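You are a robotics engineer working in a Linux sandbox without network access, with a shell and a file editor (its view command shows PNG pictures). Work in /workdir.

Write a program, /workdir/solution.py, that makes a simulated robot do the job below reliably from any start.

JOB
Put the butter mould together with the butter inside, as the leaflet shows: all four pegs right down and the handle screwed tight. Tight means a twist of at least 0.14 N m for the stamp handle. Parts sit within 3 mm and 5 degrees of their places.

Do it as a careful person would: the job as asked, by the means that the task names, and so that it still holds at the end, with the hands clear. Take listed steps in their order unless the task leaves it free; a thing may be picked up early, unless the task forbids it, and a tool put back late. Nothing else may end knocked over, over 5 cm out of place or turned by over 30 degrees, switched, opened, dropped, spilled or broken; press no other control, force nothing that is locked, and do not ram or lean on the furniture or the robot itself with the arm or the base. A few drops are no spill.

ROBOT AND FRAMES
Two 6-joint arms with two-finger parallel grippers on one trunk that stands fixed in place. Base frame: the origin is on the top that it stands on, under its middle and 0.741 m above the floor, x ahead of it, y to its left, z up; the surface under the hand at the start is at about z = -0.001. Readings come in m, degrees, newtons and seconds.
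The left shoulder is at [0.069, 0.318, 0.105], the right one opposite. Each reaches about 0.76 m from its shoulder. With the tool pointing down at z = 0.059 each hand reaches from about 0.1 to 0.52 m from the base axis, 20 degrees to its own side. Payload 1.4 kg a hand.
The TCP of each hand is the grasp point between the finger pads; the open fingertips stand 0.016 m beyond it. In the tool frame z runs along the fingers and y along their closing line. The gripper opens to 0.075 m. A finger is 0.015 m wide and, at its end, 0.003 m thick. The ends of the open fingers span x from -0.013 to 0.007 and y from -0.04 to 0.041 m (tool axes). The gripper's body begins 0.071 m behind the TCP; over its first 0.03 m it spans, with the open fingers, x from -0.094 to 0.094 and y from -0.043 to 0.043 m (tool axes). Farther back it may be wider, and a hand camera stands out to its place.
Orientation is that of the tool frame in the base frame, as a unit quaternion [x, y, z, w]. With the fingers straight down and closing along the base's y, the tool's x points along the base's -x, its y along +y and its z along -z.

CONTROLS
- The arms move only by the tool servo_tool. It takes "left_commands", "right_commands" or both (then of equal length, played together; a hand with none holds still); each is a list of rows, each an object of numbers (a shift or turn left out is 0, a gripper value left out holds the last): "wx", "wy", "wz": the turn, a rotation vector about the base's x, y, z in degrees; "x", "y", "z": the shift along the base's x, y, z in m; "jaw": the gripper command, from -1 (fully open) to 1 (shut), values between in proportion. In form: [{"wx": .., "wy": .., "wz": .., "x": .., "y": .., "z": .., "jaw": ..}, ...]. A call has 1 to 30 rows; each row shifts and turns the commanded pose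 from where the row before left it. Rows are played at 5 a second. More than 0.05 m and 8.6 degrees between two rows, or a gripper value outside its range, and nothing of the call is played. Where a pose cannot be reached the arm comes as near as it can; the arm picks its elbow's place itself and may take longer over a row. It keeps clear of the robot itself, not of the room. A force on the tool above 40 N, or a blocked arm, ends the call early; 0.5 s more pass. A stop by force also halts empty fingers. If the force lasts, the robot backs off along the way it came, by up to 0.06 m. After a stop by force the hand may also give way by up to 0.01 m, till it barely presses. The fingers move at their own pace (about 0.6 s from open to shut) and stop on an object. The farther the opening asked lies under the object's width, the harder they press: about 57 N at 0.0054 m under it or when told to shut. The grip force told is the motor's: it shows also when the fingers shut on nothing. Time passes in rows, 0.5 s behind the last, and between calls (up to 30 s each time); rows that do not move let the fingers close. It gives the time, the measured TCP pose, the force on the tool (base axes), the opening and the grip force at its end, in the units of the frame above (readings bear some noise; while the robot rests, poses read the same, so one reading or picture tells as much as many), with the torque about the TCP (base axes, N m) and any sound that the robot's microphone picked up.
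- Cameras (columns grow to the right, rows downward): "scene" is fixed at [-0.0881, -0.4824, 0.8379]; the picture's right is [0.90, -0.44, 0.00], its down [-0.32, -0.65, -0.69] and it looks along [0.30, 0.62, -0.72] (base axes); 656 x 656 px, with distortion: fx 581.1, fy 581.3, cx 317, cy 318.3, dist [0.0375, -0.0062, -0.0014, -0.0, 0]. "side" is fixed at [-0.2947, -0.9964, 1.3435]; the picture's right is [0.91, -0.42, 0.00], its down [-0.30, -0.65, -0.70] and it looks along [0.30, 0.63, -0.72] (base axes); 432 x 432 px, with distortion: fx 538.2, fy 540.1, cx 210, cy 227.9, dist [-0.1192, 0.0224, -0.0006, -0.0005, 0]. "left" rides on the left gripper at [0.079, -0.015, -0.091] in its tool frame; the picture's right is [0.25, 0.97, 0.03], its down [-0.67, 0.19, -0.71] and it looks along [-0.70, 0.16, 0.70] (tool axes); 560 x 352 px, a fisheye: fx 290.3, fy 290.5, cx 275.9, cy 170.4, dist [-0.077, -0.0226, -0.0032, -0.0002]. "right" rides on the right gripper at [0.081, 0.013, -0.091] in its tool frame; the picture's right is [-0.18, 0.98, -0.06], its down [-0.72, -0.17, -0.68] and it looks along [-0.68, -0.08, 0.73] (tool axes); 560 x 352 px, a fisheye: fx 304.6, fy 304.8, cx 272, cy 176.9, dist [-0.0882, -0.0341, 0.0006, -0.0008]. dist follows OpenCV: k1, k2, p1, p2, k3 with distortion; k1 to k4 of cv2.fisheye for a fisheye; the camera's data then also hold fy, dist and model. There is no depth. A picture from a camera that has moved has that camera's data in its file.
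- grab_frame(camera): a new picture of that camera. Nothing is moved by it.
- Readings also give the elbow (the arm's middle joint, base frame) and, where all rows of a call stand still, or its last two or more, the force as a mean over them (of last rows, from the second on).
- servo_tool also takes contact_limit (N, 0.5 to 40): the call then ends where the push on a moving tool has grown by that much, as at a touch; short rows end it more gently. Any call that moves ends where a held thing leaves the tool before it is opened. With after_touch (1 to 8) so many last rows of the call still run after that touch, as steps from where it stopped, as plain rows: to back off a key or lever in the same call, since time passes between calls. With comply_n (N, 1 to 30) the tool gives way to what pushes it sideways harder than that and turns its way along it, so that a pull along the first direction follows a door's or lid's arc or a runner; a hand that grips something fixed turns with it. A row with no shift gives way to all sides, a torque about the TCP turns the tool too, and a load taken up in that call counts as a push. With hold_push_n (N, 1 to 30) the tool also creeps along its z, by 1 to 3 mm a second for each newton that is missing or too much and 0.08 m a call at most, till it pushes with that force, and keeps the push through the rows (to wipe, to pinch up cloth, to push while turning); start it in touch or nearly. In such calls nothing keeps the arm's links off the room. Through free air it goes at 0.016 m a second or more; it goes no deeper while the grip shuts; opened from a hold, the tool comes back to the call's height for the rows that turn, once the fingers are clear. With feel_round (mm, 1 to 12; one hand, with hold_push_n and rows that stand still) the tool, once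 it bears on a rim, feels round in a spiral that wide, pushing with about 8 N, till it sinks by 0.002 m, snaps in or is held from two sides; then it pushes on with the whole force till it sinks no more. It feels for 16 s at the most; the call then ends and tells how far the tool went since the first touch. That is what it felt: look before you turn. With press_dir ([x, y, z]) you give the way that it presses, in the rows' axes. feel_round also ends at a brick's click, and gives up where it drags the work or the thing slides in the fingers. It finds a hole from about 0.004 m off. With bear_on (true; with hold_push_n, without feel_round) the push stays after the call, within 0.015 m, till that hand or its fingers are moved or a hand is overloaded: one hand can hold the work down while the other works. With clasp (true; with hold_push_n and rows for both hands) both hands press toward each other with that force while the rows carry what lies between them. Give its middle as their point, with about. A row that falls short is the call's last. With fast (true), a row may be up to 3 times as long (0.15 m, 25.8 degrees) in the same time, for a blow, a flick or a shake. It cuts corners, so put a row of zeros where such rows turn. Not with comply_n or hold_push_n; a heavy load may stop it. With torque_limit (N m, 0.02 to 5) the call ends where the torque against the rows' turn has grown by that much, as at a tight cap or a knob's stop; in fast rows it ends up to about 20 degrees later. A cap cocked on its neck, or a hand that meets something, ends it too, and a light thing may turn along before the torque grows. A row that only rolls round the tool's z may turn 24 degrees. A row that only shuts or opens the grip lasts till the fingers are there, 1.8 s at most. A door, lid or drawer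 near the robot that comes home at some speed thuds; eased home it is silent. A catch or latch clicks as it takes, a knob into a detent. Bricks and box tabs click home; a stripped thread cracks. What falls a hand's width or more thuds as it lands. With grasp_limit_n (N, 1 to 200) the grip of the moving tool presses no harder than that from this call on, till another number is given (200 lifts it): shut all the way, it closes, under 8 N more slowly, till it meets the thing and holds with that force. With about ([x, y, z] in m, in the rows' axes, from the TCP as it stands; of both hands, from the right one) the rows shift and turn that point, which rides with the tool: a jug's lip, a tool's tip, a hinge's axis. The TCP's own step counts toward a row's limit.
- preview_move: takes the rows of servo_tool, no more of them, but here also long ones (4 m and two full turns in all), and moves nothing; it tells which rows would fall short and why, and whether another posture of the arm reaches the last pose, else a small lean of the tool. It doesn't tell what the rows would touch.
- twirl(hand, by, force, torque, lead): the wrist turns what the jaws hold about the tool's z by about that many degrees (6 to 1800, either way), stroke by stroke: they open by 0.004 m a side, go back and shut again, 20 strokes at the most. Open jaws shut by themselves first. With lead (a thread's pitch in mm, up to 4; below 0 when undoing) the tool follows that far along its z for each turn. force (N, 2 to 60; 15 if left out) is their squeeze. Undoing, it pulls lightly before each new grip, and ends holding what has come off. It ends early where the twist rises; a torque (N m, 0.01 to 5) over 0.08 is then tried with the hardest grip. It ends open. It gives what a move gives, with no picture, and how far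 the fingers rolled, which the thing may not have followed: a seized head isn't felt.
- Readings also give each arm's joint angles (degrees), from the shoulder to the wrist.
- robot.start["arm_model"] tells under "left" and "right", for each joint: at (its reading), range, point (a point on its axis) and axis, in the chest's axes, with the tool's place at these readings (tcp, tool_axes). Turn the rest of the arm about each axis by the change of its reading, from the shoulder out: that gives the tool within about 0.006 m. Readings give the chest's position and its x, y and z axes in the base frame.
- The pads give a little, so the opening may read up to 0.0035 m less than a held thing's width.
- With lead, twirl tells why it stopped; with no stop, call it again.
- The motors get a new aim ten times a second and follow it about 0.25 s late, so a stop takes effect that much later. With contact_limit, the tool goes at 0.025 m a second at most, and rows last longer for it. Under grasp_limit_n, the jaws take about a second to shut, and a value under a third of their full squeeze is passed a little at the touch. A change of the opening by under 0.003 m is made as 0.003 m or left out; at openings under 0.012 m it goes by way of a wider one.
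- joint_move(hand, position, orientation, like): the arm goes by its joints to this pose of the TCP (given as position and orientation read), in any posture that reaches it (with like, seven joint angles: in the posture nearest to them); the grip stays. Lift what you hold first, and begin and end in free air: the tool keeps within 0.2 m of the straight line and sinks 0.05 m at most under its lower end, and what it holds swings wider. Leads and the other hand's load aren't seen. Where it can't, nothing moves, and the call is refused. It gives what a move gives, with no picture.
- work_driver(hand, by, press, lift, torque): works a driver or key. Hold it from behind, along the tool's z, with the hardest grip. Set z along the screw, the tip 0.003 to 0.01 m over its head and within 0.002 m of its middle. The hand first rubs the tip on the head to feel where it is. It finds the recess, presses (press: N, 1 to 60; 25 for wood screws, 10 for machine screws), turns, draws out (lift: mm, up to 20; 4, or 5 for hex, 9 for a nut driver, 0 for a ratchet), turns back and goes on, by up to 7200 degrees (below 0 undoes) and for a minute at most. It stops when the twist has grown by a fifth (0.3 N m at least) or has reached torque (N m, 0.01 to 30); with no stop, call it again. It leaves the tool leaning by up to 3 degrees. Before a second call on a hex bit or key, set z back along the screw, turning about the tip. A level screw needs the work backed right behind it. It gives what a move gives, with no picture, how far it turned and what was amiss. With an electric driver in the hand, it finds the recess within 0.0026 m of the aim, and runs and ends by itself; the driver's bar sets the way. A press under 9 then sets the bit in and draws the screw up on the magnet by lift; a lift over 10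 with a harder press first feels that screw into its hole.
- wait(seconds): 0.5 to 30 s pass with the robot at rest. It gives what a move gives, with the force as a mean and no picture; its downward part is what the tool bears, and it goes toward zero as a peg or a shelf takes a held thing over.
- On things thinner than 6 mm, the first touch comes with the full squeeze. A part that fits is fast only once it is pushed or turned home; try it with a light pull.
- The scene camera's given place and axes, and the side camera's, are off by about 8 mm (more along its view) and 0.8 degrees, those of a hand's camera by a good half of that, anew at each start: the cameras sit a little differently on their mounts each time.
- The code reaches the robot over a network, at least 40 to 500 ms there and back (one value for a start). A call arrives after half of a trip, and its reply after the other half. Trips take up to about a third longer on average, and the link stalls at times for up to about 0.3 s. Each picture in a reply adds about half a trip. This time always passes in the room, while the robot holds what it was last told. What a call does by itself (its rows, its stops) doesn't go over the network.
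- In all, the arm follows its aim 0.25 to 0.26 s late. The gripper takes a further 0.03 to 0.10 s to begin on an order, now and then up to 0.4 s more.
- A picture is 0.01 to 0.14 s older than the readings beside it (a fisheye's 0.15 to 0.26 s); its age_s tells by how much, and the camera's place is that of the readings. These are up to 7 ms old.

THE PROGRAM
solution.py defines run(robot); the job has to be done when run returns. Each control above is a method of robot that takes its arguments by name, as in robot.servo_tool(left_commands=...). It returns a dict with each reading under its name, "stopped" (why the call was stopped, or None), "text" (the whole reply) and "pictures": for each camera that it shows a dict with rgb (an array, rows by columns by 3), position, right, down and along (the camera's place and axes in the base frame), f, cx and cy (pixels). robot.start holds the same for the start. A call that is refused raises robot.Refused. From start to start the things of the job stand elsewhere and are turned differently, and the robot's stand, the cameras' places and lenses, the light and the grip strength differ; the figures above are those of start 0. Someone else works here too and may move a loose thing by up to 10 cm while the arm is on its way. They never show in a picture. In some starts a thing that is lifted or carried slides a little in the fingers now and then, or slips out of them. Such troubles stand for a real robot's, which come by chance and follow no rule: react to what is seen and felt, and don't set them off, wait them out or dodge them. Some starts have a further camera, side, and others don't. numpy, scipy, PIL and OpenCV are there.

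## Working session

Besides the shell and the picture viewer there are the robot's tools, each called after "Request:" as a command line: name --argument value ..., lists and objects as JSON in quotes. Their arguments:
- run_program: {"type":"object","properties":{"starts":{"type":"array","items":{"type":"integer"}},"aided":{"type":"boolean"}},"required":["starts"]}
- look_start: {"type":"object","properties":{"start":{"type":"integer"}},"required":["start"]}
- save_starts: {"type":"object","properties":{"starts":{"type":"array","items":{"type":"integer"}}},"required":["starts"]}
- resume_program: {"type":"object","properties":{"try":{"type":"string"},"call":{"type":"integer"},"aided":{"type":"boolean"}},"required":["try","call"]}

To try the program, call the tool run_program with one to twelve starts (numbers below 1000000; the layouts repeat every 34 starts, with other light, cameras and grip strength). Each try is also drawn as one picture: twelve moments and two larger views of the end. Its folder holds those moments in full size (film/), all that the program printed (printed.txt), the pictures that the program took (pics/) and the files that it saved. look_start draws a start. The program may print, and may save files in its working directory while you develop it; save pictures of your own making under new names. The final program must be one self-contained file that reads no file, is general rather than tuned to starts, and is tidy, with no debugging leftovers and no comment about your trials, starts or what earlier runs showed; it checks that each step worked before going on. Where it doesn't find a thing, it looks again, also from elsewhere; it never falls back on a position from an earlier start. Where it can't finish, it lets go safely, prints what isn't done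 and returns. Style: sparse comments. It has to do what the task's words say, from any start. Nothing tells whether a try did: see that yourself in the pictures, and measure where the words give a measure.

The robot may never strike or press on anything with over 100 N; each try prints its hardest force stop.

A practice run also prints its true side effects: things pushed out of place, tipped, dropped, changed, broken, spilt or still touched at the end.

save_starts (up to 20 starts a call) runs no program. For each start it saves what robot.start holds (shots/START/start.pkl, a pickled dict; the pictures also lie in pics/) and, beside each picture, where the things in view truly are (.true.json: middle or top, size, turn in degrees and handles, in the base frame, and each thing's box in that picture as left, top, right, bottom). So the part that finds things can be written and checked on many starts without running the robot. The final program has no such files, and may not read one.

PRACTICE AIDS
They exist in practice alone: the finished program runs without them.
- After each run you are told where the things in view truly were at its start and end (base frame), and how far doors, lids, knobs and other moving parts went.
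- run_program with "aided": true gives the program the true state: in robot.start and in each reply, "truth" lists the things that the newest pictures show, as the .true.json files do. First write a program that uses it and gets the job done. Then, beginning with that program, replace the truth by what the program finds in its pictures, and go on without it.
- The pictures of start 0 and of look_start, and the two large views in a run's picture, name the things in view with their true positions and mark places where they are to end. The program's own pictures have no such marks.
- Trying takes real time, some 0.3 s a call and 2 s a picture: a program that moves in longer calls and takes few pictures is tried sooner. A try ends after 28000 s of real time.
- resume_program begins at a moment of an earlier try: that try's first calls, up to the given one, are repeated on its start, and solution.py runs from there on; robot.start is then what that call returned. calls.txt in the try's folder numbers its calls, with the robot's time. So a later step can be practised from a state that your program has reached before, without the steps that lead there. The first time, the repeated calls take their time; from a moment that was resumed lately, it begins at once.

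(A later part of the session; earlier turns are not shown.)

```bash
cd /workdir && ls && wc -l src/*.py && cat src/a_geom.py src/b_shapes.py
```

```text
build.py
cal.pkl
col.pkl
d0.txt
d1.txt
dev.py
dry.py
dryall.sh
e1.py
e2.py
ed.py
edit1.py
edit2.py
kin0.py
lay.py
mont.py
par.pkl
pics
runs
shots
show.py
solution.py
src
start0
t1.py
t10.py
t11.py
t12.py
t13.py
t14.py
t14b.py
t15.py
t15b.py
t16.py
t17.py
t18.py
t19.py
t2.py
t20.py
t21.py
t22.py
t23.py
t24.py
t25.py
t3.py
t4.py
t5.py
t6.py
t7.py
t8.py
t9.py
tr.py
tr2.py
  206 src/a_geom.py
   55 src/b_shapes.py
   99 src/c_fit.py
   63 src/d_kin.py
  263 src/e_arm.py
  209 src/g_scene.py
  104 src/h_search.py
  219 src/i_survey.py
  130 src/k_plan.py
   47 src/kin.py
  285 src/m_job.py
  156 src/z_dev.py
 1836 total
"""Assembles the butter mould. Lengths are in mm and angles in degrees unless named otherwise."""
import itertools

import cv2
import numpy as np
from scipy.optimize import least_squares
from scipy.spatial import ConvexHull
from scipy.spatial.transform import Rotation

X, Y, Z = np.eye(3)
RAD = np.pi / 180
HANDS = ("left", "right")


# ---------------------------------------------------------------- geometry

def rot(v):
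    return cv2.Rodrigues(np.asarray(v, float) * RAD)[0]


def rotvec(R):
    return Rotation.from_matrix(R).as_rotvec() / RAD


def pose(p=(0, 0, 0), R=None):
    T = np.eye(4)
    T[:3, 3] = p
    if R is not None:
        T[:3, :3] = R
    return T


def turn(v):
    return pose(R=rot(v))


def flat(x, y, z, yaw):
    return pose((x, y, z), rot(Z * yaw))


def inv(T):
    return pose(-T[:3, 3] @ T[:3, :3], T[:3, :3].T)


def apply(T, points):
    return np.asarray(points, float) @ T[:3, :3].T + T[:3, 3]


def twist(d):
    return pose(d[:3], rot(d[3:]))


def offset(A, B):
    """Shift and turn that lead from pose A to pose B, in the axes of A."""
    D = inv(A) @ B
    return np.r_[D[:3, 3], rotvec(D[:3, :3])]


def norm(v):
    return np.linalg.norm(v, axis=-1)


def unit(v):
    return v / np.maximum(norm(v), 1e-12)[..., None]


def heading(v):
    return np.arctan2(v[1], v[0]) / RAD


def angle(a, b):
    return np.arccos(np.clip(unit(a) @ unit(b), -1, 1)) / RAD


class Solid:
    """Convex hull of some points, with its face planes and its edges."""

    def __init__(self, points, paint=None):
        self.points = points = np.asarray(points, float)
        self.paint = paint
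        hull = ConvexHull(points)
        self.planes = np.unique(hull.equations.round(6), axis=0)
        ends, sides = [], []
        for i, around in enumerate(hull.neighbors):
            for k, j in enumerate(around):
                if i < j and hull.equations[i, :3] @ hull.equations[j, :3] < 1 - 1e-7:
                    ends.append(np.delete(hull.simplices[i], k))
                    sides.append(hull.equations[[i, j], :3])
        self.ends, self.sides = np.array(ends), np.array(sides)
        self.centre = (points.min(0) + points.max(0)) / 2
        self.radius = norm(points - self.centre).max()

    def distance(self, points):
        return (points @ self.planes[:, :3].T + self.planes[:, 3]).max(-1)

    def hides(self, eye, points, grow):
        rays = points - eye
        hidden = norm(np.cross(unit(rays), self.centre - eye)) < self.radius + max(grow, 0)
        if hidden.any():
            slope = rays[hidden] @ self.planes[:, :3].T + 1e-12
            t = (grow - self.planes[:, :3] @ eye - self.planes[:, 3]) / slope
            enter = np.where(slope < 0, t, 0).max(1).clip(0)
            hidden[hidden] = enter < np.where(slope > 0, t, 1).min(1).clip(None, 1)
        return hidden


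def box(x, y, z, paint=None):
    x, y = [(-a, a) if np.isscalar(a) else a for a in (x, y)]
    return Solid(list(itertools.product(x, y, z)), paint)


def ring(radius, z, x=0, count=24):
    a = np.arange(count) * 2 * np.pi / count
    return np.c_[x + radius * np.cos(a), radius * np.sin(a), np.full(count, z)]


def lathe(profile, paint=None):
    return Solid(np.vstack([ring(r, z) for r, z in profile]), paint)


class Shape:
    """A rigid thing: convex solids, and marks (closed outlines drawn on upward faces)."""

    def __init__(self, solids, marks=()):
        self.solids = solids
        self.ends = np.vstack([s.points[s.ends] for s in solids]
                              + [np.stack([m, np.roll(m, 1, 0)], 1) for m in marks])
        self.sides = np.vstack([s.sides for s in solids] + [np.tile(Z, (len(m), 2, 1)) for m in marks])
        bend = (self.sides[:, 0] * self.sides[:, 1]).sum(1)
        self.mark = bend > 1 - 1e-9
        self.sharp = (bend < 0.5) | self.mark
        self.points = np.vstack([s.points for s in solids])
        self.centre = (self.points.min(0) + self.points.max(0)) / 2
        self.radius = norm(self.points - self.centre).max()
        rim = np.vstack([self.points, self.ends.mean(1)])
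        self.outposts = rim[np.unique((rim / 12).round(), axis=0, return_index=True)[1]]

    def distance(self, points):
        return np.min([s.distance(points) for s in self.solids], 0)

    def gap(self, points):
        """Like distance, but closer to the truth round corners."""
        boxes = [norm(points - points.clip(s.points.min(0), s.points.max(0))) for s in self.solids]
        planes = [s.distance(points) for s in self.solids]
        return np.where(np.greater(planes, 0), np.maximum(boxes, planes), planes).min(0)

    def hides(self, eye, points, grow):
        return np.any([s.hides(eye, points, grow) for s in self.solids], 0)

    def edges(self, eye, step):
        """Points on the edges seen from eye, step radians apart: place, normal, whether on an outline."""
        a, b = self.ends[:, 0], self.ends[:, 1]
        front = np.einsum("eki,ei->ek", self.sides, eye - a) > 0
        outline = front[:, 0] != front[:, 1]
        span = norm(unit(a - eye) - unit(b - eye)) * (outline | front[:, 0] & self.sharp)
        total = np.cumsum(span)
        at = np.arange(step / 2, total[-1], step)
        e = np.searchsorted(total, at)
        points = b[e] + (a - b)[e] * ((total[e] - at) / span[e])[:, None]
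        u, v = self.sides[e, 0], self.sides[e, 1]
        normals = unit(np.cross(points - eye, (b - a)[e]))
        normals *= np.where((normals * (u + v)).sum(1) < 0, -1, 1)[:, None]
        past = unit(u - v) * 0.3
        seam = np.minimum(self.distance(points + past), self.distance(points - past)) < -0.01
        keep = ~seam & ~self.hides(eye, points, -0.05)
        return points[keep], normals[keep], outline[e][keep], e[keep]


class Picture:
    def __init__(self, data):
        self.rgb = np.asarray(data["rgb"], np.uint8)
        axes = Rotation.from_matrix(np.c_[data["right"], data["down"], data["along"]]).as_matrix()
        self.pose = pose(np.asarray(data["position"]) * 1000, axes)
        self.f = data["f"]
        self.scale = np.array([data["f"], data.get("fy", data["f"])])
        self.middle = np.array([data["cx"], data["cy"]])
        self.dist = np.asarray(data.get("dist", np.zeros(5)), float)
        self.fisheye = data.get("model") == "fisheye"
        self.smooth = cv2.GaussianBlur(self.rgb.astype(np.float32), (0, 0), 0.6)

    def project(self, points):
        """Pixels of points in the camera's axes, and which of them lie in the picture."""
        x, y, z = np.moveaxis(points, -1, 0)
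        r = np.hypot(x, y) + 1e-9
        theta = np.arctan2(r, z)
        k = self.dist
        if self.fisheye:
            s = theta * np.polyval([*k[::-1], 1], np.minimum(theta, 1.15) ** 2) / r
            u, v = x * s, y * s
        else:
            x, y = x / np.maximum(z, 1e-6), y / np.maximum(z, 1e-6)
            r2 = np.minimum(x * x + y * y, 4)
            s = 1 + r2 * (k[0] + r2 * (k[1] + r2 * k[4]))
            u = x * s + 2 * k[2] * x * y + k[3] * (r2 + 2 * x * x)
            v = y * s + 2 * k[3] * x * y + k[2] * (r2 + 2 * y * y)
        uv = np.stack([u, v], -1) * self.scale + self.middle
        size = np.array(self.rgb.shape[1::-1])
        inside = (theta < 1.08) & (uv > 1).all(-1) & (uv < size - 2).all(-1)
        if self.fisheye:
            inside &= norm(uv - self.middle) < 0.49 * size[0]
        return uv, inside

    def sample(self, image, points):
        uv, inside = self.project(points)
        values = cv2.remap(image, uv.astype(np.float32), None, cv2.INTER_LINEAR, borderMode=cv2.BORDER_REPLICATE)
        return values, inside


# ---------------------------------------------------------------- the things' shapes

def finger(side):
    def section(z, back, inner, outer):
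        return [(x, side * y, z) for x in (5.7, back) for y in (inner, outer)]

    kink = section(-11.1, -29.7, 0.92, 7.62)
    return Shape([Solid(section(15.15, 5.5, -0.6, 2.7) + section(12.95, -7.5, -0.47, 3.11) + kink),
                  Solid(kink + section(-48.5, -64.4, 3.1, 23.2) + section(-64, -78.7, 4.0, 23.2))])


def tenon(side):
    return Solid([(side * x, y, z) for x, cut in ((55, 0), (84.3, 0), (89, 2.3))
                  for y in (cut - 6.9, 6.9 - cut) for z in (20.2 + cut, 43.9 - cut)], "pale")


def pat(x, y, z, r):
    corner = unit(np.array([v for v in itertools.product((0, 1.0), repeat=3) if max(v)])) * r + (x - r, y - r, z - r)
    return Solid(np.vstack([corner * s + Z * z for s in itertools.product(SIGNS, repeat=3)]), "pale")


def page(x, up, wide, high):
    """Corners of a rectangle on the leaflet."""
    return apply(pose((0, -96, 3), rot(X * 62.1)), [(x + a * wide, up + b * high, 0) for a in SIGNS for b in SIGNS])


SIGNS = (-1, 1)
FINGERS = {side: finger(side) for side in SIGNS}
PAD = np.array([-3.0, 0, 6])
PALM = Shape([box((-94, 8), 66, (-110, -61))])
SLOTS = (("end piece", -78, 6), ("end piece", -26, 6), ("long side", 26, 7), ("long side", 78, 7))
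SHAPES = {
    "board": Shape([box(129.6, 74.6, (4.8, 20), "pale"), box(54.7, 28.4, (20, 30), "pale")]
                   + [box(50, (s * 45, s * 53.8), (20, 31.5), "pale") for s in SIGNS]),
    "rack": Shape([box(60, 99.5, (1, 9.8), "dark")]
                  + [box(49.7, (y + s * (t + 0.2), y + s * (t + 8)), (9.8, 21.5), "dark")
                     for _, y, t in SLOTS for s in SIGNS]),
    "peg holder": Shape([box(90, 25, (1, 35.7), "pale")]),
    "long side": Shape([box(55, 6.9, (0.2, 63.8), "pale"), tenon(1), tenon(-1)],
                       [ring(3.5, 43.9, s * 75.6) for s in SIGNS]),
    "end piece": Shape([box(62, 6, z, "red") for z in ((0.2, 19.3), (45, 64))]
                       + [box(x, 6, (19.3, 45), "red") for x in (28.7, (44.3, 62), (-62, -44.3))]),
    "peg": Shape([lathe([(6.9, 30), (6.9, 64.9), (4.9, 68)], "dark"), lathe([(1.9, 0), (3.3, 5), (3.3, 30)], "dark")]),
    "butter": Shape([pat(51.9, 26, 22, 5.5)]),
    "stamp": Shape([box(53.5, 27.8, (0.5, 14.7), "red"), lathe([(5.9, 14.7), (5.9, 27.3), (4.5, 31.8)], "pale")]),
    "handle": Shape([lathe([(13.9, 0), (13.8, 3), (10.9, 17.6)], "pale"),
                     lathe([(10.9, 17.6), (16.3, 27.7), (17.1, 37.3), (15.1, 46), (9, 50.4)], "pale")]),
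    "tile": Shape([box(70, 42, (1, 8), "white")]),
    "leaflet": Shape([Solid(np.vstack([page(0, 151.5, 210, 151.5) + Y * y for y in (0, 3)]), "paper")]),
    "jar": Shape([lathe([(55.5, 0), (55.5, 121)], "paper"), lathe([(57, 121), (57, 137)], "brown")]),
}
PRINTS = [page(*picture) for picture in ((-152, 220, 32, 16), (-52, 222, 28, 22), (48, 218, 32, 20), (-150, 122, 34, 22),
                                         (-52, 132, 28, 22), (45, 112, 32, 14), (-100, 50, 38, 26), (101, 48, 58, 34))]
```

```bash
cd /workdir && cat src/k_plan.py src/m_job.py
```

```text
# ---------------------------------------------------------------- choosing a hand and a grasp

class Handling:
    """How a kind of part is taken. Grasps are tool poses in the part's frame; turns leave the part as it is."""

    def __init__(self, width, points, tilts, step, weight, draw, best_tilt=0, force=200, symmetry=None):
        self.width, self.weight, self.draw, self.force = width, weight, draw, force
        self.turns = np.array([turn(Z * a) for a in range(0, 360, symmetry or step)])
        options = list(itertools.product(range(0, 360, step), enumerate(points), tilts))
        self.grasps = np.array([turn(Z * a) @ pose(point, rot(Y * tilt) @ DOWN) @ pose(-PAD) for a, (_, point), tilt in options])
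        self.costs = np.array([0.5 * rank + ((tilt - best_tilt) / 20) ** 2 for _, (rank, _), tilt in options])


HANDLING = {
    "long side": Handling(14, [(-18, 0, 44), (5, 0, 44), (30, 0, 44)], range(-60, 41, 10), 180, 0.8, 16),
    "end piece": Handling(12, [(-8, 0, 47), (-16, 0, 50), (4, 0, 48)], range(-60, 31, 10), 180, 0.55, 16),
    "peg": Handling(14, [(0, 0, 60)], range(-60, 41, 10), 30, 0.05, 34, -8),
    "butter": Handling(52, [(0, 0, 35)], range(-50, 31, 10), 180, 2.2, 10, force=5),
    "stamp": Handling(12, [(0, 0, 26.5)], range(-50, 31, 10), 30, 0.6, 10, symmetry=180),
    "handle": Handling(34, [(0, 0, 36)], range(-70, 71, 5), 30, 0.2, 10),
}

# For each kind: how far out it meets the rim, how well it is aimed, how it may lie once seated, and how it has to.
FITS = {
    "long side": (11.5, (0.9, 0.5, 1.2, 1.5, 1, 0.4), (3, 0.7, 0.1, 0.3, 0.1, 0.6), (6, 2.5, 2, 3, 2, 2.5)),
    "end piece": (34, (1.5, 0.8, 0.5, 0.6, 1.5, 0.7), (3, 0.8, 0.1, 0.1, 0.3, 1.5), (2.5, 2.5, 2, 2, 3, 3)),
    "peg": (30, (0.5, 0.5, 1, 1.2, 1.2, 10), (0.5, 0.5, 0.2, 1, 1, 0), (2.5, 2.5, 2, 5, 5, 180)),
    "butter": (54, (0.8, 0.8, 1.5, 2, 2, 0.8), (1.5, 1.5, 0.2, 0.2, 0.2, 1.5), (4, 4.5, 3.5, 5, 4, 5)),
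    "stamp": (10, (0.5, 0.6, 1.2, 1.5, 1.2, 0.5), (1.5, 1.5, 0.2, 0.3, 0.3, 2), (3.5, 3.5, 2.5, 4, 3, 4.5)),
    "handle": (5.5, (0.5, 0.5, 1, 1.5, 1.5, 10), (0.5, 0.5, 0.5, 1, 1, 0), (2.5, 2.5, 3, 6, 6, 180)),
    "table": (0, (4, 4, 2, 2, 2, 6), None, None),
}


class Seat:
    """A place for a kind of part on a base, or on the table. The part comes from the side that way points to."""

    def __init__(self, kind, base, T, way=Z, part=None):
        self.kind, self.base, self.T, self.way, self.part = kind, base, T, way, part
        self.rim, self.aim, self.spread, self.allowed = FITS[kind if base else "table"]
        self.root, self.filled = base and base.root(), False
        self.fall = 40 if base and kind == "butter" else 0  # the fingers do not fit in beside the butter

    def frame(self):
        return self.base.world() if self.base else pose()

    def tool(self, shift, lean=0 * Z):
        return self.frame() @ pose(self.T[:3, 3] + shift, rot(lean) @ self.T[:3, :3]) @ inv(self.part.T)

    def miss(self):
        T = inv(self.frame()) @ self.part.world()
        return np.r_[T[:3, 3] - self.T[:3, 3], rotvec(T[:3, :3] @ self.T[:3, :3].T)]

    def out(self):
        return self.miss()[:3] @ self.way

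    def entered(self):
        aside = self.miss() - np.r_[self.way * self.out(), 0, 0, 0]
        return -8 < self.out() < self.rim - 3 and norm(aside[:3]) < 7 and norm(aside[3:5]) < 12


class Planner(Lookout):
    def strains(self, arm, part, tools, shifts, opening):
        """The cost of each tool pose, moved through these shifts; infinite where it cannot be done."""
        cost = np.zeros(len(tools))
        postures = [arm.solve(pose(shift) @ tools) for shift in shifts]
        for q in postures:
            spare = np.minimum(q - LOW, HIGH - q) / (6, 6, 6, 3, 10, 6)
            cost += np.where(spare.min(1) > 0.15, ((2 - spare).clip(0) ** 2).sum(1) / 2 + (q[:, 4] / 45) ** 2, np.inf)
        for q in postures:
            able = np.isfinite(cost)
            if able.any():
                room = self.clearance(arm, q[able], opening, [part], alone=True)
                cost[able] += np.where(room > 0, (1 - room / 6).clip(0) ** 2 * 4, np.inf)
        return cost / len(shifts)

    def grasps(self, arm, part, at):
        """The different grasps by which an arm can take a part from a pose, and their costs."""
        how = HANDLING[part.kind]
        tools = at @ how.grasps
        usable = (abs(tools[:, 2, 1]) < 0.26) & (tools[:, 2, 2] < -0.3)
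        cost = np.full(len(tools), np.inf)
        if usable.any():
            cost[usable] = self.strains(arm, part, tools[usable], [0 * Z, how.draw * Z], how.width + 8)
        alike = (cost + how.costs).reshape(len(how.turns), -1)
        best = (alike.argmin(0) * alike.shape[1] + np.arange(alike.shape[1]))[np.isfinite(alike.min(0))]
        return how.grasps[best], alike.ravel()[best]

    def carry(self, arm, part, grasps, costs, seat):
        """The cheapest way for one arm to bring a part to a seat: cost, grasp, the part's turn."""
        how, frame = HANDLING[part.kind], seat.frame()
        if not len(grasps):
            return np.inf, None, None
        tools = (frame @ seat.T @ how.turns[:, None] @ grasps).reshape(-1, 4, 4)
        shifts = np.outer((seat.fall, seat.rim + 4), frame[:3, :3] @ seat.way)
        cost = self.strains(arm, part, tools, shifts, how.width + 6).reshape(len(how.turns), -1) + costs
        turned, grasp = np.unravel_index(cost.argmin(), cost.shape)
        return cost.min() + norm(FOOT[arm.hand] - tools[0, :3, 3]) / 300, grasps[grasp], how.turns[turned]

    def direct(self, part, at, seat):
        """The cheapest way for either arm to bring a part from a pose to a seat: cost, grasp, arm."""
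        options = [(*self.carry(arm, part, *self.grasps(arm, part, at), seat)[:2], arm) for arm in self.tuned]
        return min(options, key=lambda option: option[0])

    def free_spots(self, part, count=8):
        spots = np.mgrid[140:500:30, -330:331:30, 0:1].reshape(3, -1).T.astype(float)
        room = self.distance(spots + Z * 10, [part], table=False) - part.shape.radius
        room = np.min([room] + [norm((spots - foot)[:, :2]) - 150 for foot in FOOT.values()], 0)
        merit = np.where(room > 8, np.minimum(room, 60) - norm(spots - (300, 0, 0)) / 8, -np.inf)
        for _ in range(count):
            if np.isfinite(merit.max()):
                yield spots[merit.argmax()]
                merit[norm(spots - spots[merit.argmax()]) < 85] = -np.inf

    def stopover(self, part, holds, seat):
        """The best place on the table for changing the grasp, given each arm's grasps: cost, grasp, arm, place."""
        best = np.inf, None, None, None
        turns = HANDLING[part.kind].turns
        for spot, rest in itertools.product(self.free_spots(part), RESTS[part.kind]):
            for yaw in range(0, 360 // len(turns) if rest[2, 2] > 0.9 else 360, 30):
                place = Seat(part.kind, None, flat(*spot, yaw) @ rest, part=part)
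                cost, grasp, arm = min(((*self.carry(arm, part, *hold, place)[:2], arm) for arm, hold in holds.items()),
                                       key=lambda option: option[0])
                if cost < best[0]:
                    cost += min(1.5 * self.direct(part, place.T, seat)[0], 60 + norm(spot - (300, 0, 0)) / 10)
                if cost < best[0]:
                    best = cost, grasp, arm, place
        return best


# ---------------------------------------------------------------- the job

TRIES = 1.5 * np.array([(0, 0), (1, 0), (-1, 0), (0, 1), (0, -1), (2, 0), (-2, 0)])  # aims along and across the view
PITCH = 1.75
TIGHT = 0.27  # N m beyond the running torque


class Job(Planner):
    def pick(self, arm, part, grasp):
        how = HANDLING[part.kind]

        def tool(up=0.0):
            return pose(Z * up) @ part.world() @ grasp

        def stays(wide, limit):
            before = part.centre()
            match = self.look(arm, part.root(), wide)
            log("part %.2f/%d c%.2f" % (match.support(part), match.nodes[part].count, match.colour(part)), error(part))  #DEV
            if match.support(part) < 0.3:
                part.rest(None, part.world())
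                raise Lost(part)
            return norm(part.centre() - before) < limit

        self.make_way(arm)
        above = apply(part.world(), part.shape.points)[:, 2].max() + 28 - tool()[2, 3]
        self.travel(arm, arm.reach(tool(above + 20)))
        if not stays(True, 15):
            return False
        arm.line(tool(above))
        if not stays(False, 6):
            return False
        q = arm.solve(tool())[None]
        opening = max([min(how.width + extra, 75) for extra in (26, 18, 12, 8)],
                      key=lambda w: min(self.clearance(arm, q, w, [part])[0], (w - how.width) / 2))
        arm.open(opening)
        arm.line(tool())
        goal = tool()
        arm.settle(goal, (1.2, 0.7, 1.2, 1, 1.5, 1), PAD, goal[:3, :3], 5)
        arm.grip(how.force)
        log("gripped %.1f" % arm.width, arm.reply[arm.hand + "_grasp_force"], offset(arm.world(), goal))  #DEV
        if abs(arm.width - how.width + 1) > 4 or norm(offset(arm.world(), goal)) > 9:
            arm.open(max(opening, arm.width + 8))
            self.withdraw(arm)
            raise Lost(part.root())
        part.rest(arm, twist(offset(arm.world(), goal) * (1, 0, 1, 0, 1, 0)) @ inv(grasp), IN_HAND)
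        arm.held, arm.load = part, how.weight
        return True

    @staticmethod
    def withdraw(arm):
        arm.line(pose(Z * 42) @ arm.world(), 5)
        arm.open()

    def fetch(self, seat):
        """Takes up a part for a seat, by a grasp that brings it there or to a stopover."""
        parts = [seat.part] if seat.part else [t for t in self.things if t.kind == seat.kind and t.root() is not self.board]
        cost, grasp, arm, part = min(((*self.direct(p, p.world(), seat), p) for p in parts), key=lambda option: option[0])
        place = seat
        if cost > 12 and not (seat.part and seat.entered()):
            holds = {a: self.grasps(a, part, part.world()) for a in self.tuned}
            other = self.stopover(part, holds, seat)
            if other[0] < 1.5 * cost - 6:
                cost, grasp, arm, place = other
        if not np.isfinite(cost):
            raise Trouble(f"no hand can take the {seat.kind}")
        log("PLAN", part.kind, arm.hand, "tilt %.0f cost %.1f" % (np.arcsin(-(inv(grasp))[0, 2]) / RAD, cost), "direct" if place is seat else place.T[:3, 3])  #DEV
        if self.pick(arm, part, grasp):
            seat.part = part
            if not seat.entered():
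                arm.line(pose(Z * (HANDLING[part.kind].draw + 15)) @ arm.world(), 4, False)
        return place

    def enter(self, arm, seat):
        """Brings the held part a little way into its seat."""
        part, way = seat.part, seat.way
        afloat = 0.7 * (1 - way[2]) * Z
        hover = seat.tool(way * (seat.rim + 7))
        top = max([apply(t.world(), t.shape.points)[:, 2].max() for t in self.family(seat.root)], default=0)
        self.travel(arm, arm.reach(pose(Z * max(top + 20 - apply(hover, arm.cargo())[:, 2].min(), 20)) @ hover))
        self.look(arm, seat.root, True)
        if norm(offset(hover, seat.tool(way * (seat.rim + 7)))[:3]) > 5:
            return False
        arm.line(seat.tool(way * (seat.rim + 7) + 4 * afloat))
        if not seat.base:
            return True
        self.look(arm, seat.root)
        sight = (part.world() - arm.world() @ arm.mount)[:3, 3] @ seat.frame()[:3, :3]
        across = unit(np.cross(way, sight))
        for bias in TRIES @ (np.cross(across, way), across) + afloat:
            for last in (False, True):
                tip, start = part.T[:3, 3], seat.tool(way * (seat.rim + 3) + bias)
                if part.kind in ("peg", "handle"):
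                    start = arm.place(arm.solve(seat.tool(way * (seat.rim - 0.5) + bias)) + arm.dip(tip, -3.5))
                arm.settle(start, np.multiply(seat.aim, 1 if last else 2), tip, seat.frame()[:3, :3], 8 if last else 3)
                log("settled", seat.miss(), error(part, seat))  #DEV
                if not last:
                    self.look(arm, seat.root)
            if part.kind in ("peg", "handle"):
                arm.step(arm.dip(tip, 9))
            else:
                arm.push(seat.tool(way * (seat.rim - 6) + bias), 12, 1 if way[2] else 4)
            self.look(arm, seat.root)
            log("pecked", seat.miss(), arm.reply[arm.hand + "_force"], error(part, seat))  #DEV
            if seat.entered():
                return True
            arm.line(seat.tool(way * (seat.rim + 5) + afloat), 3, False)
        return False

    def put(self, arm, seat):
        """Takes the held part to its seat and lets go."""
        part, way = seat.part, seat.way
        opening = HANDLING[part.kind].width + 9
        if not (seat.base and seat.entered()) and not self.enter(arm, seat):
            return
        if seat.fall:
            heights = np.arange(22, seat.fall + 6, 2)
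            room = self.clearance(arm, arm.solve(np.array([seat.tool(Z * h) for h in heights])), opening)
            goal = seat.tool(Z * heights[np.minimum(room, 2.5).argmax()])
            arm.line(goal, 3, False)
            arm.settle(goal, seat.aim, apply(part.T, part.shape.centre), seat.frame()[:3, :3], 5)
        elif way[2]:
            outward = X * np.sign(seat.T[0, 3]) * (part.kind == "peg")
            for pull in (0, 1.5, 3):
                arm.push(seat.tool(outward * pull - Z * 2.5), 9, 1)
                log("pushed", seat.miss())  #DEV
                if seat.out() < 2 or not seat.base:
                    break
                arm.line(seat.tool(outward * (pull + 1.5) + Z * (seat.out() + 2)), 3, False)
        else:
            arm.push(seat.tool(0.5 * Z - 3.5 * way, 0.8 * np.cross(Z, way)), 8, 4)
            log("pushed", seat.miss())  #DEV
        arm.step(np.zeros(6))
        out = seat.out()
        shift = (seat.miss()[:3] - way * out) * (1, 1, 0) + way * out * (out > 1.5 and not seat.fall)
        arm.let_go()
        part.rest(seat.base, seat.T, seat.spread)
        part.T = pose(shift) @ seat.T
        arm.open(opening)
        self.withdraw(arm)
        if seat.base:
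            self.inspect(arm, seat)

    def inspect(self, arm, seat):
        """Notes whether the part is seen to sit right. If not, it gets a second and a third look from elsewhere."""
        part = seat.part
        for again in (False, True, True):
            if again:
                arm = next((view.arm for view in self.glimpse(part.centre(), 200)), arm)
            match = self.look(arm, self.board, True, {part: np.maximum(seat.spread, (1.5, 1.5, 1.5, 1.5, 1.5, 0))})
            seen = match.support(part) > 0.4
            seat.filled = seen and (abs(seat.miss()) < seat.allowed).all()
            log("RESULT", part.kind, seat.filled, "%.2f" % match.support(part), seat.miss(), error(part, seat))  #DEV
            if seat.filled:
                return
        if not seen:
            part.rest(None, part.world())
            raise Lost(part)

    def fill(self, seat):
        place = seat
        for _ in range(16):
            try:
                arm = next((a for a in self.arms if a.held), None)
                checkpoint(self, "held" if arm else seat.kind)  #DEV
                if not arm:
                    place = self.fetch(seat)
                    continue
                part, hold = arm.held, (inv(arm.held.T)[None], np.zeros(1))
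                if not np.isfinite(self.carry(arm, part, *hold, place)[0]):
                    place = self.stopover(part, {arm: hold}, seat)[3]
                    if not place:
                        raise Trouble(f"the {part.kind} cannot be put anywhere")
                part.rest(arm, part.T @ inv(self.carry(arm, part, *hold, place)[2]), part.spread)
                self.put(arm, place)
                if seat.filled:
                    return
            except Lost as lost:
                log("LOST", lost.thing.kind)  #DEV
                self.seek(lost.thing)
        raise Trouble(f"the {seat.kind} does not go into its place")

    def screw(self, handle):
        """Turns the handle down in strokes until it is tight, then sets the stamp straight."""
        stamp, board = handle.parent, self.board

        def arc(arm, angles, lead=0.0):
            height, ahead = (stamp.T @ handle.T)[2, 3] + 39, heading(board.centre() - FOOT[arm.hand])
            return np.array([pose(apply(board.T, Z * (height + lead * (a - angles[0]) / 360)), rot(Z * (ahead + a)) @ DOWN)
                             for a in angles])

        def sweep(arm):
            angles = np.arange(102, -103, -6)
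            able = np.isfinite(self.strains(arm, handle, arc(arm, angles), [0 * Z, -10 * Z], 48))
            runs = [[a for a, _ in run] for good, run in itertools.groupby(zip(angles, able), lambda item: item[1]) if good]
            return max(runs, key=len, default=[])

        def take(angle, force):
            if self.look(arm, board, True).support(handle) < 0.4:
                raise Trouble("the handle is off its stud")
            arm.settle(arc(arm, [angle])[0], (1, 1, 1.5, 1.5, 1.5, 5), tries=4)
            arm.grip(force)
            if abs(arm.width - 32.5) > 4:
                raise Trouble("the handle is not between the fingers")

        def torque():
            return arm.reply[f"{arm.hand}_torque"][2]

        arm = max(self.tuned, key=lambda a: len(sweep(a)) - norm(FOOT[a.hand] - board.centre()) / 40)
        angles = sweep(arm)
        if len(angles) < 6:
            raise Trouble("no hand can turn the handle")
        middle, running = len(angles) // 2, [0.07]
        handle.spread = (0.5, 0.5, 5, 1, 1, 0)
        self.make_way(arm)
        self.travel(arm, arm.reach(pose(Z * 45) @ arc(arm, angles)[middle]))
        self.look(arm, board, True)
        arm.open(48)
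        arm.line(arc(arm, angles)[middle])
        arm.follow(arm.reach(arc(arm, angles[middle::-1])), 35)
        for _ in range(4000 // (6 * len(angles))):
            take(angles[0], 18)
            turning = arm.follow(arm.reach(arc(arm, angles, PITCH)), 35, False, torque_limit=0.15)
            turning = turning and torque() < np.median(running) + 0.12
            running += [torque()] * int(turning)
            log("stroke", turning, torque(), handle.T[2, 3].round(1), stamp.T[:3, 3], error(handle))  #DEV
            arm.open(48)
            end = abs(arm.solve(arc(arm, angles))[:, 5] - arm.q[5]).argmin()
            arm.follow(arm.reach(arc(arm, angles[end::-1])), 35)
            if turning:
                continue
            take(angles[0], 40)
            for T in arc(arm, angles[0] - np.arange(1, 16)):
                arm.line(T, 6, False)
                log("tighten", torque())  #DEV
                if torque() > np.median(running) + TIGHT:
                    self.straighten(arm, stamp)
                    return
            arm.open(48)
        raise Trouble("the handle does not get tight")

    def straighten(self, arm, stamp):
        """Holding the tight handle, brings the stamp to the middle of the mould and lets go."""
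        arm.line(pose(Z * 1.5) @ arm.world() @ turn(-2 * Z), 6, False)
        for _ in range(4):
            self.look(arm, self.board)
            off = flat(*stamp.T[:2, 3], 0, heading(stamp.T[:, 0]))
            log("straighten", offset(pose(), off))  #DEV
            if abs(offset(pose(), off)).max() < 1:
                break
            arm.settle(self.board.T @ inv(self.board.T @ off) @ arm.world(), (0.6, 0.6, 1.5, 1, 1, 0.7), 50 * Z, tries=4)
        arm.step(np.zeros(6))
        arm.open(48)
        self.withdraw(arm)

    def seats(self):
        """Where the parts belong, in the leaflet's order."""
        board = self.board
        sides = [Seat("long side", board, pose((0, s * 36.7, 20))) for s in SIGNS]
        yield from sides
        for s in SIGNS:
            end = Seat("end piece", board, flat(s * 61, 0, 20, 90), s * X)
            end.rim += max(s * side.part.T[0, 3] for side in sides)
            yield end
        yield from (Seat("peg", side.part, pose((s * 75.6, 0, 14))) for s in SIGNS for side in sides)
        yield Seat("butter", board, pose(Z * 30))
        stamp = Seat("stamp", board, pose(Z * 74))
        yield stamp
        yield Seat("handle", stamp.part, pose(Z * 26.5))

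    def work(self):
        self.survey()
        for seat in self.seats():
            if resumed(self, seat):  #DEV
                continue  #DEV
            self.fill(seat)
        checkpoint(self, "screw")  #DEV
        self.screw(seat.part)
        for arm in self.arms:
            self.park(arm)


def run(robot):
    Job(robot).work()
```

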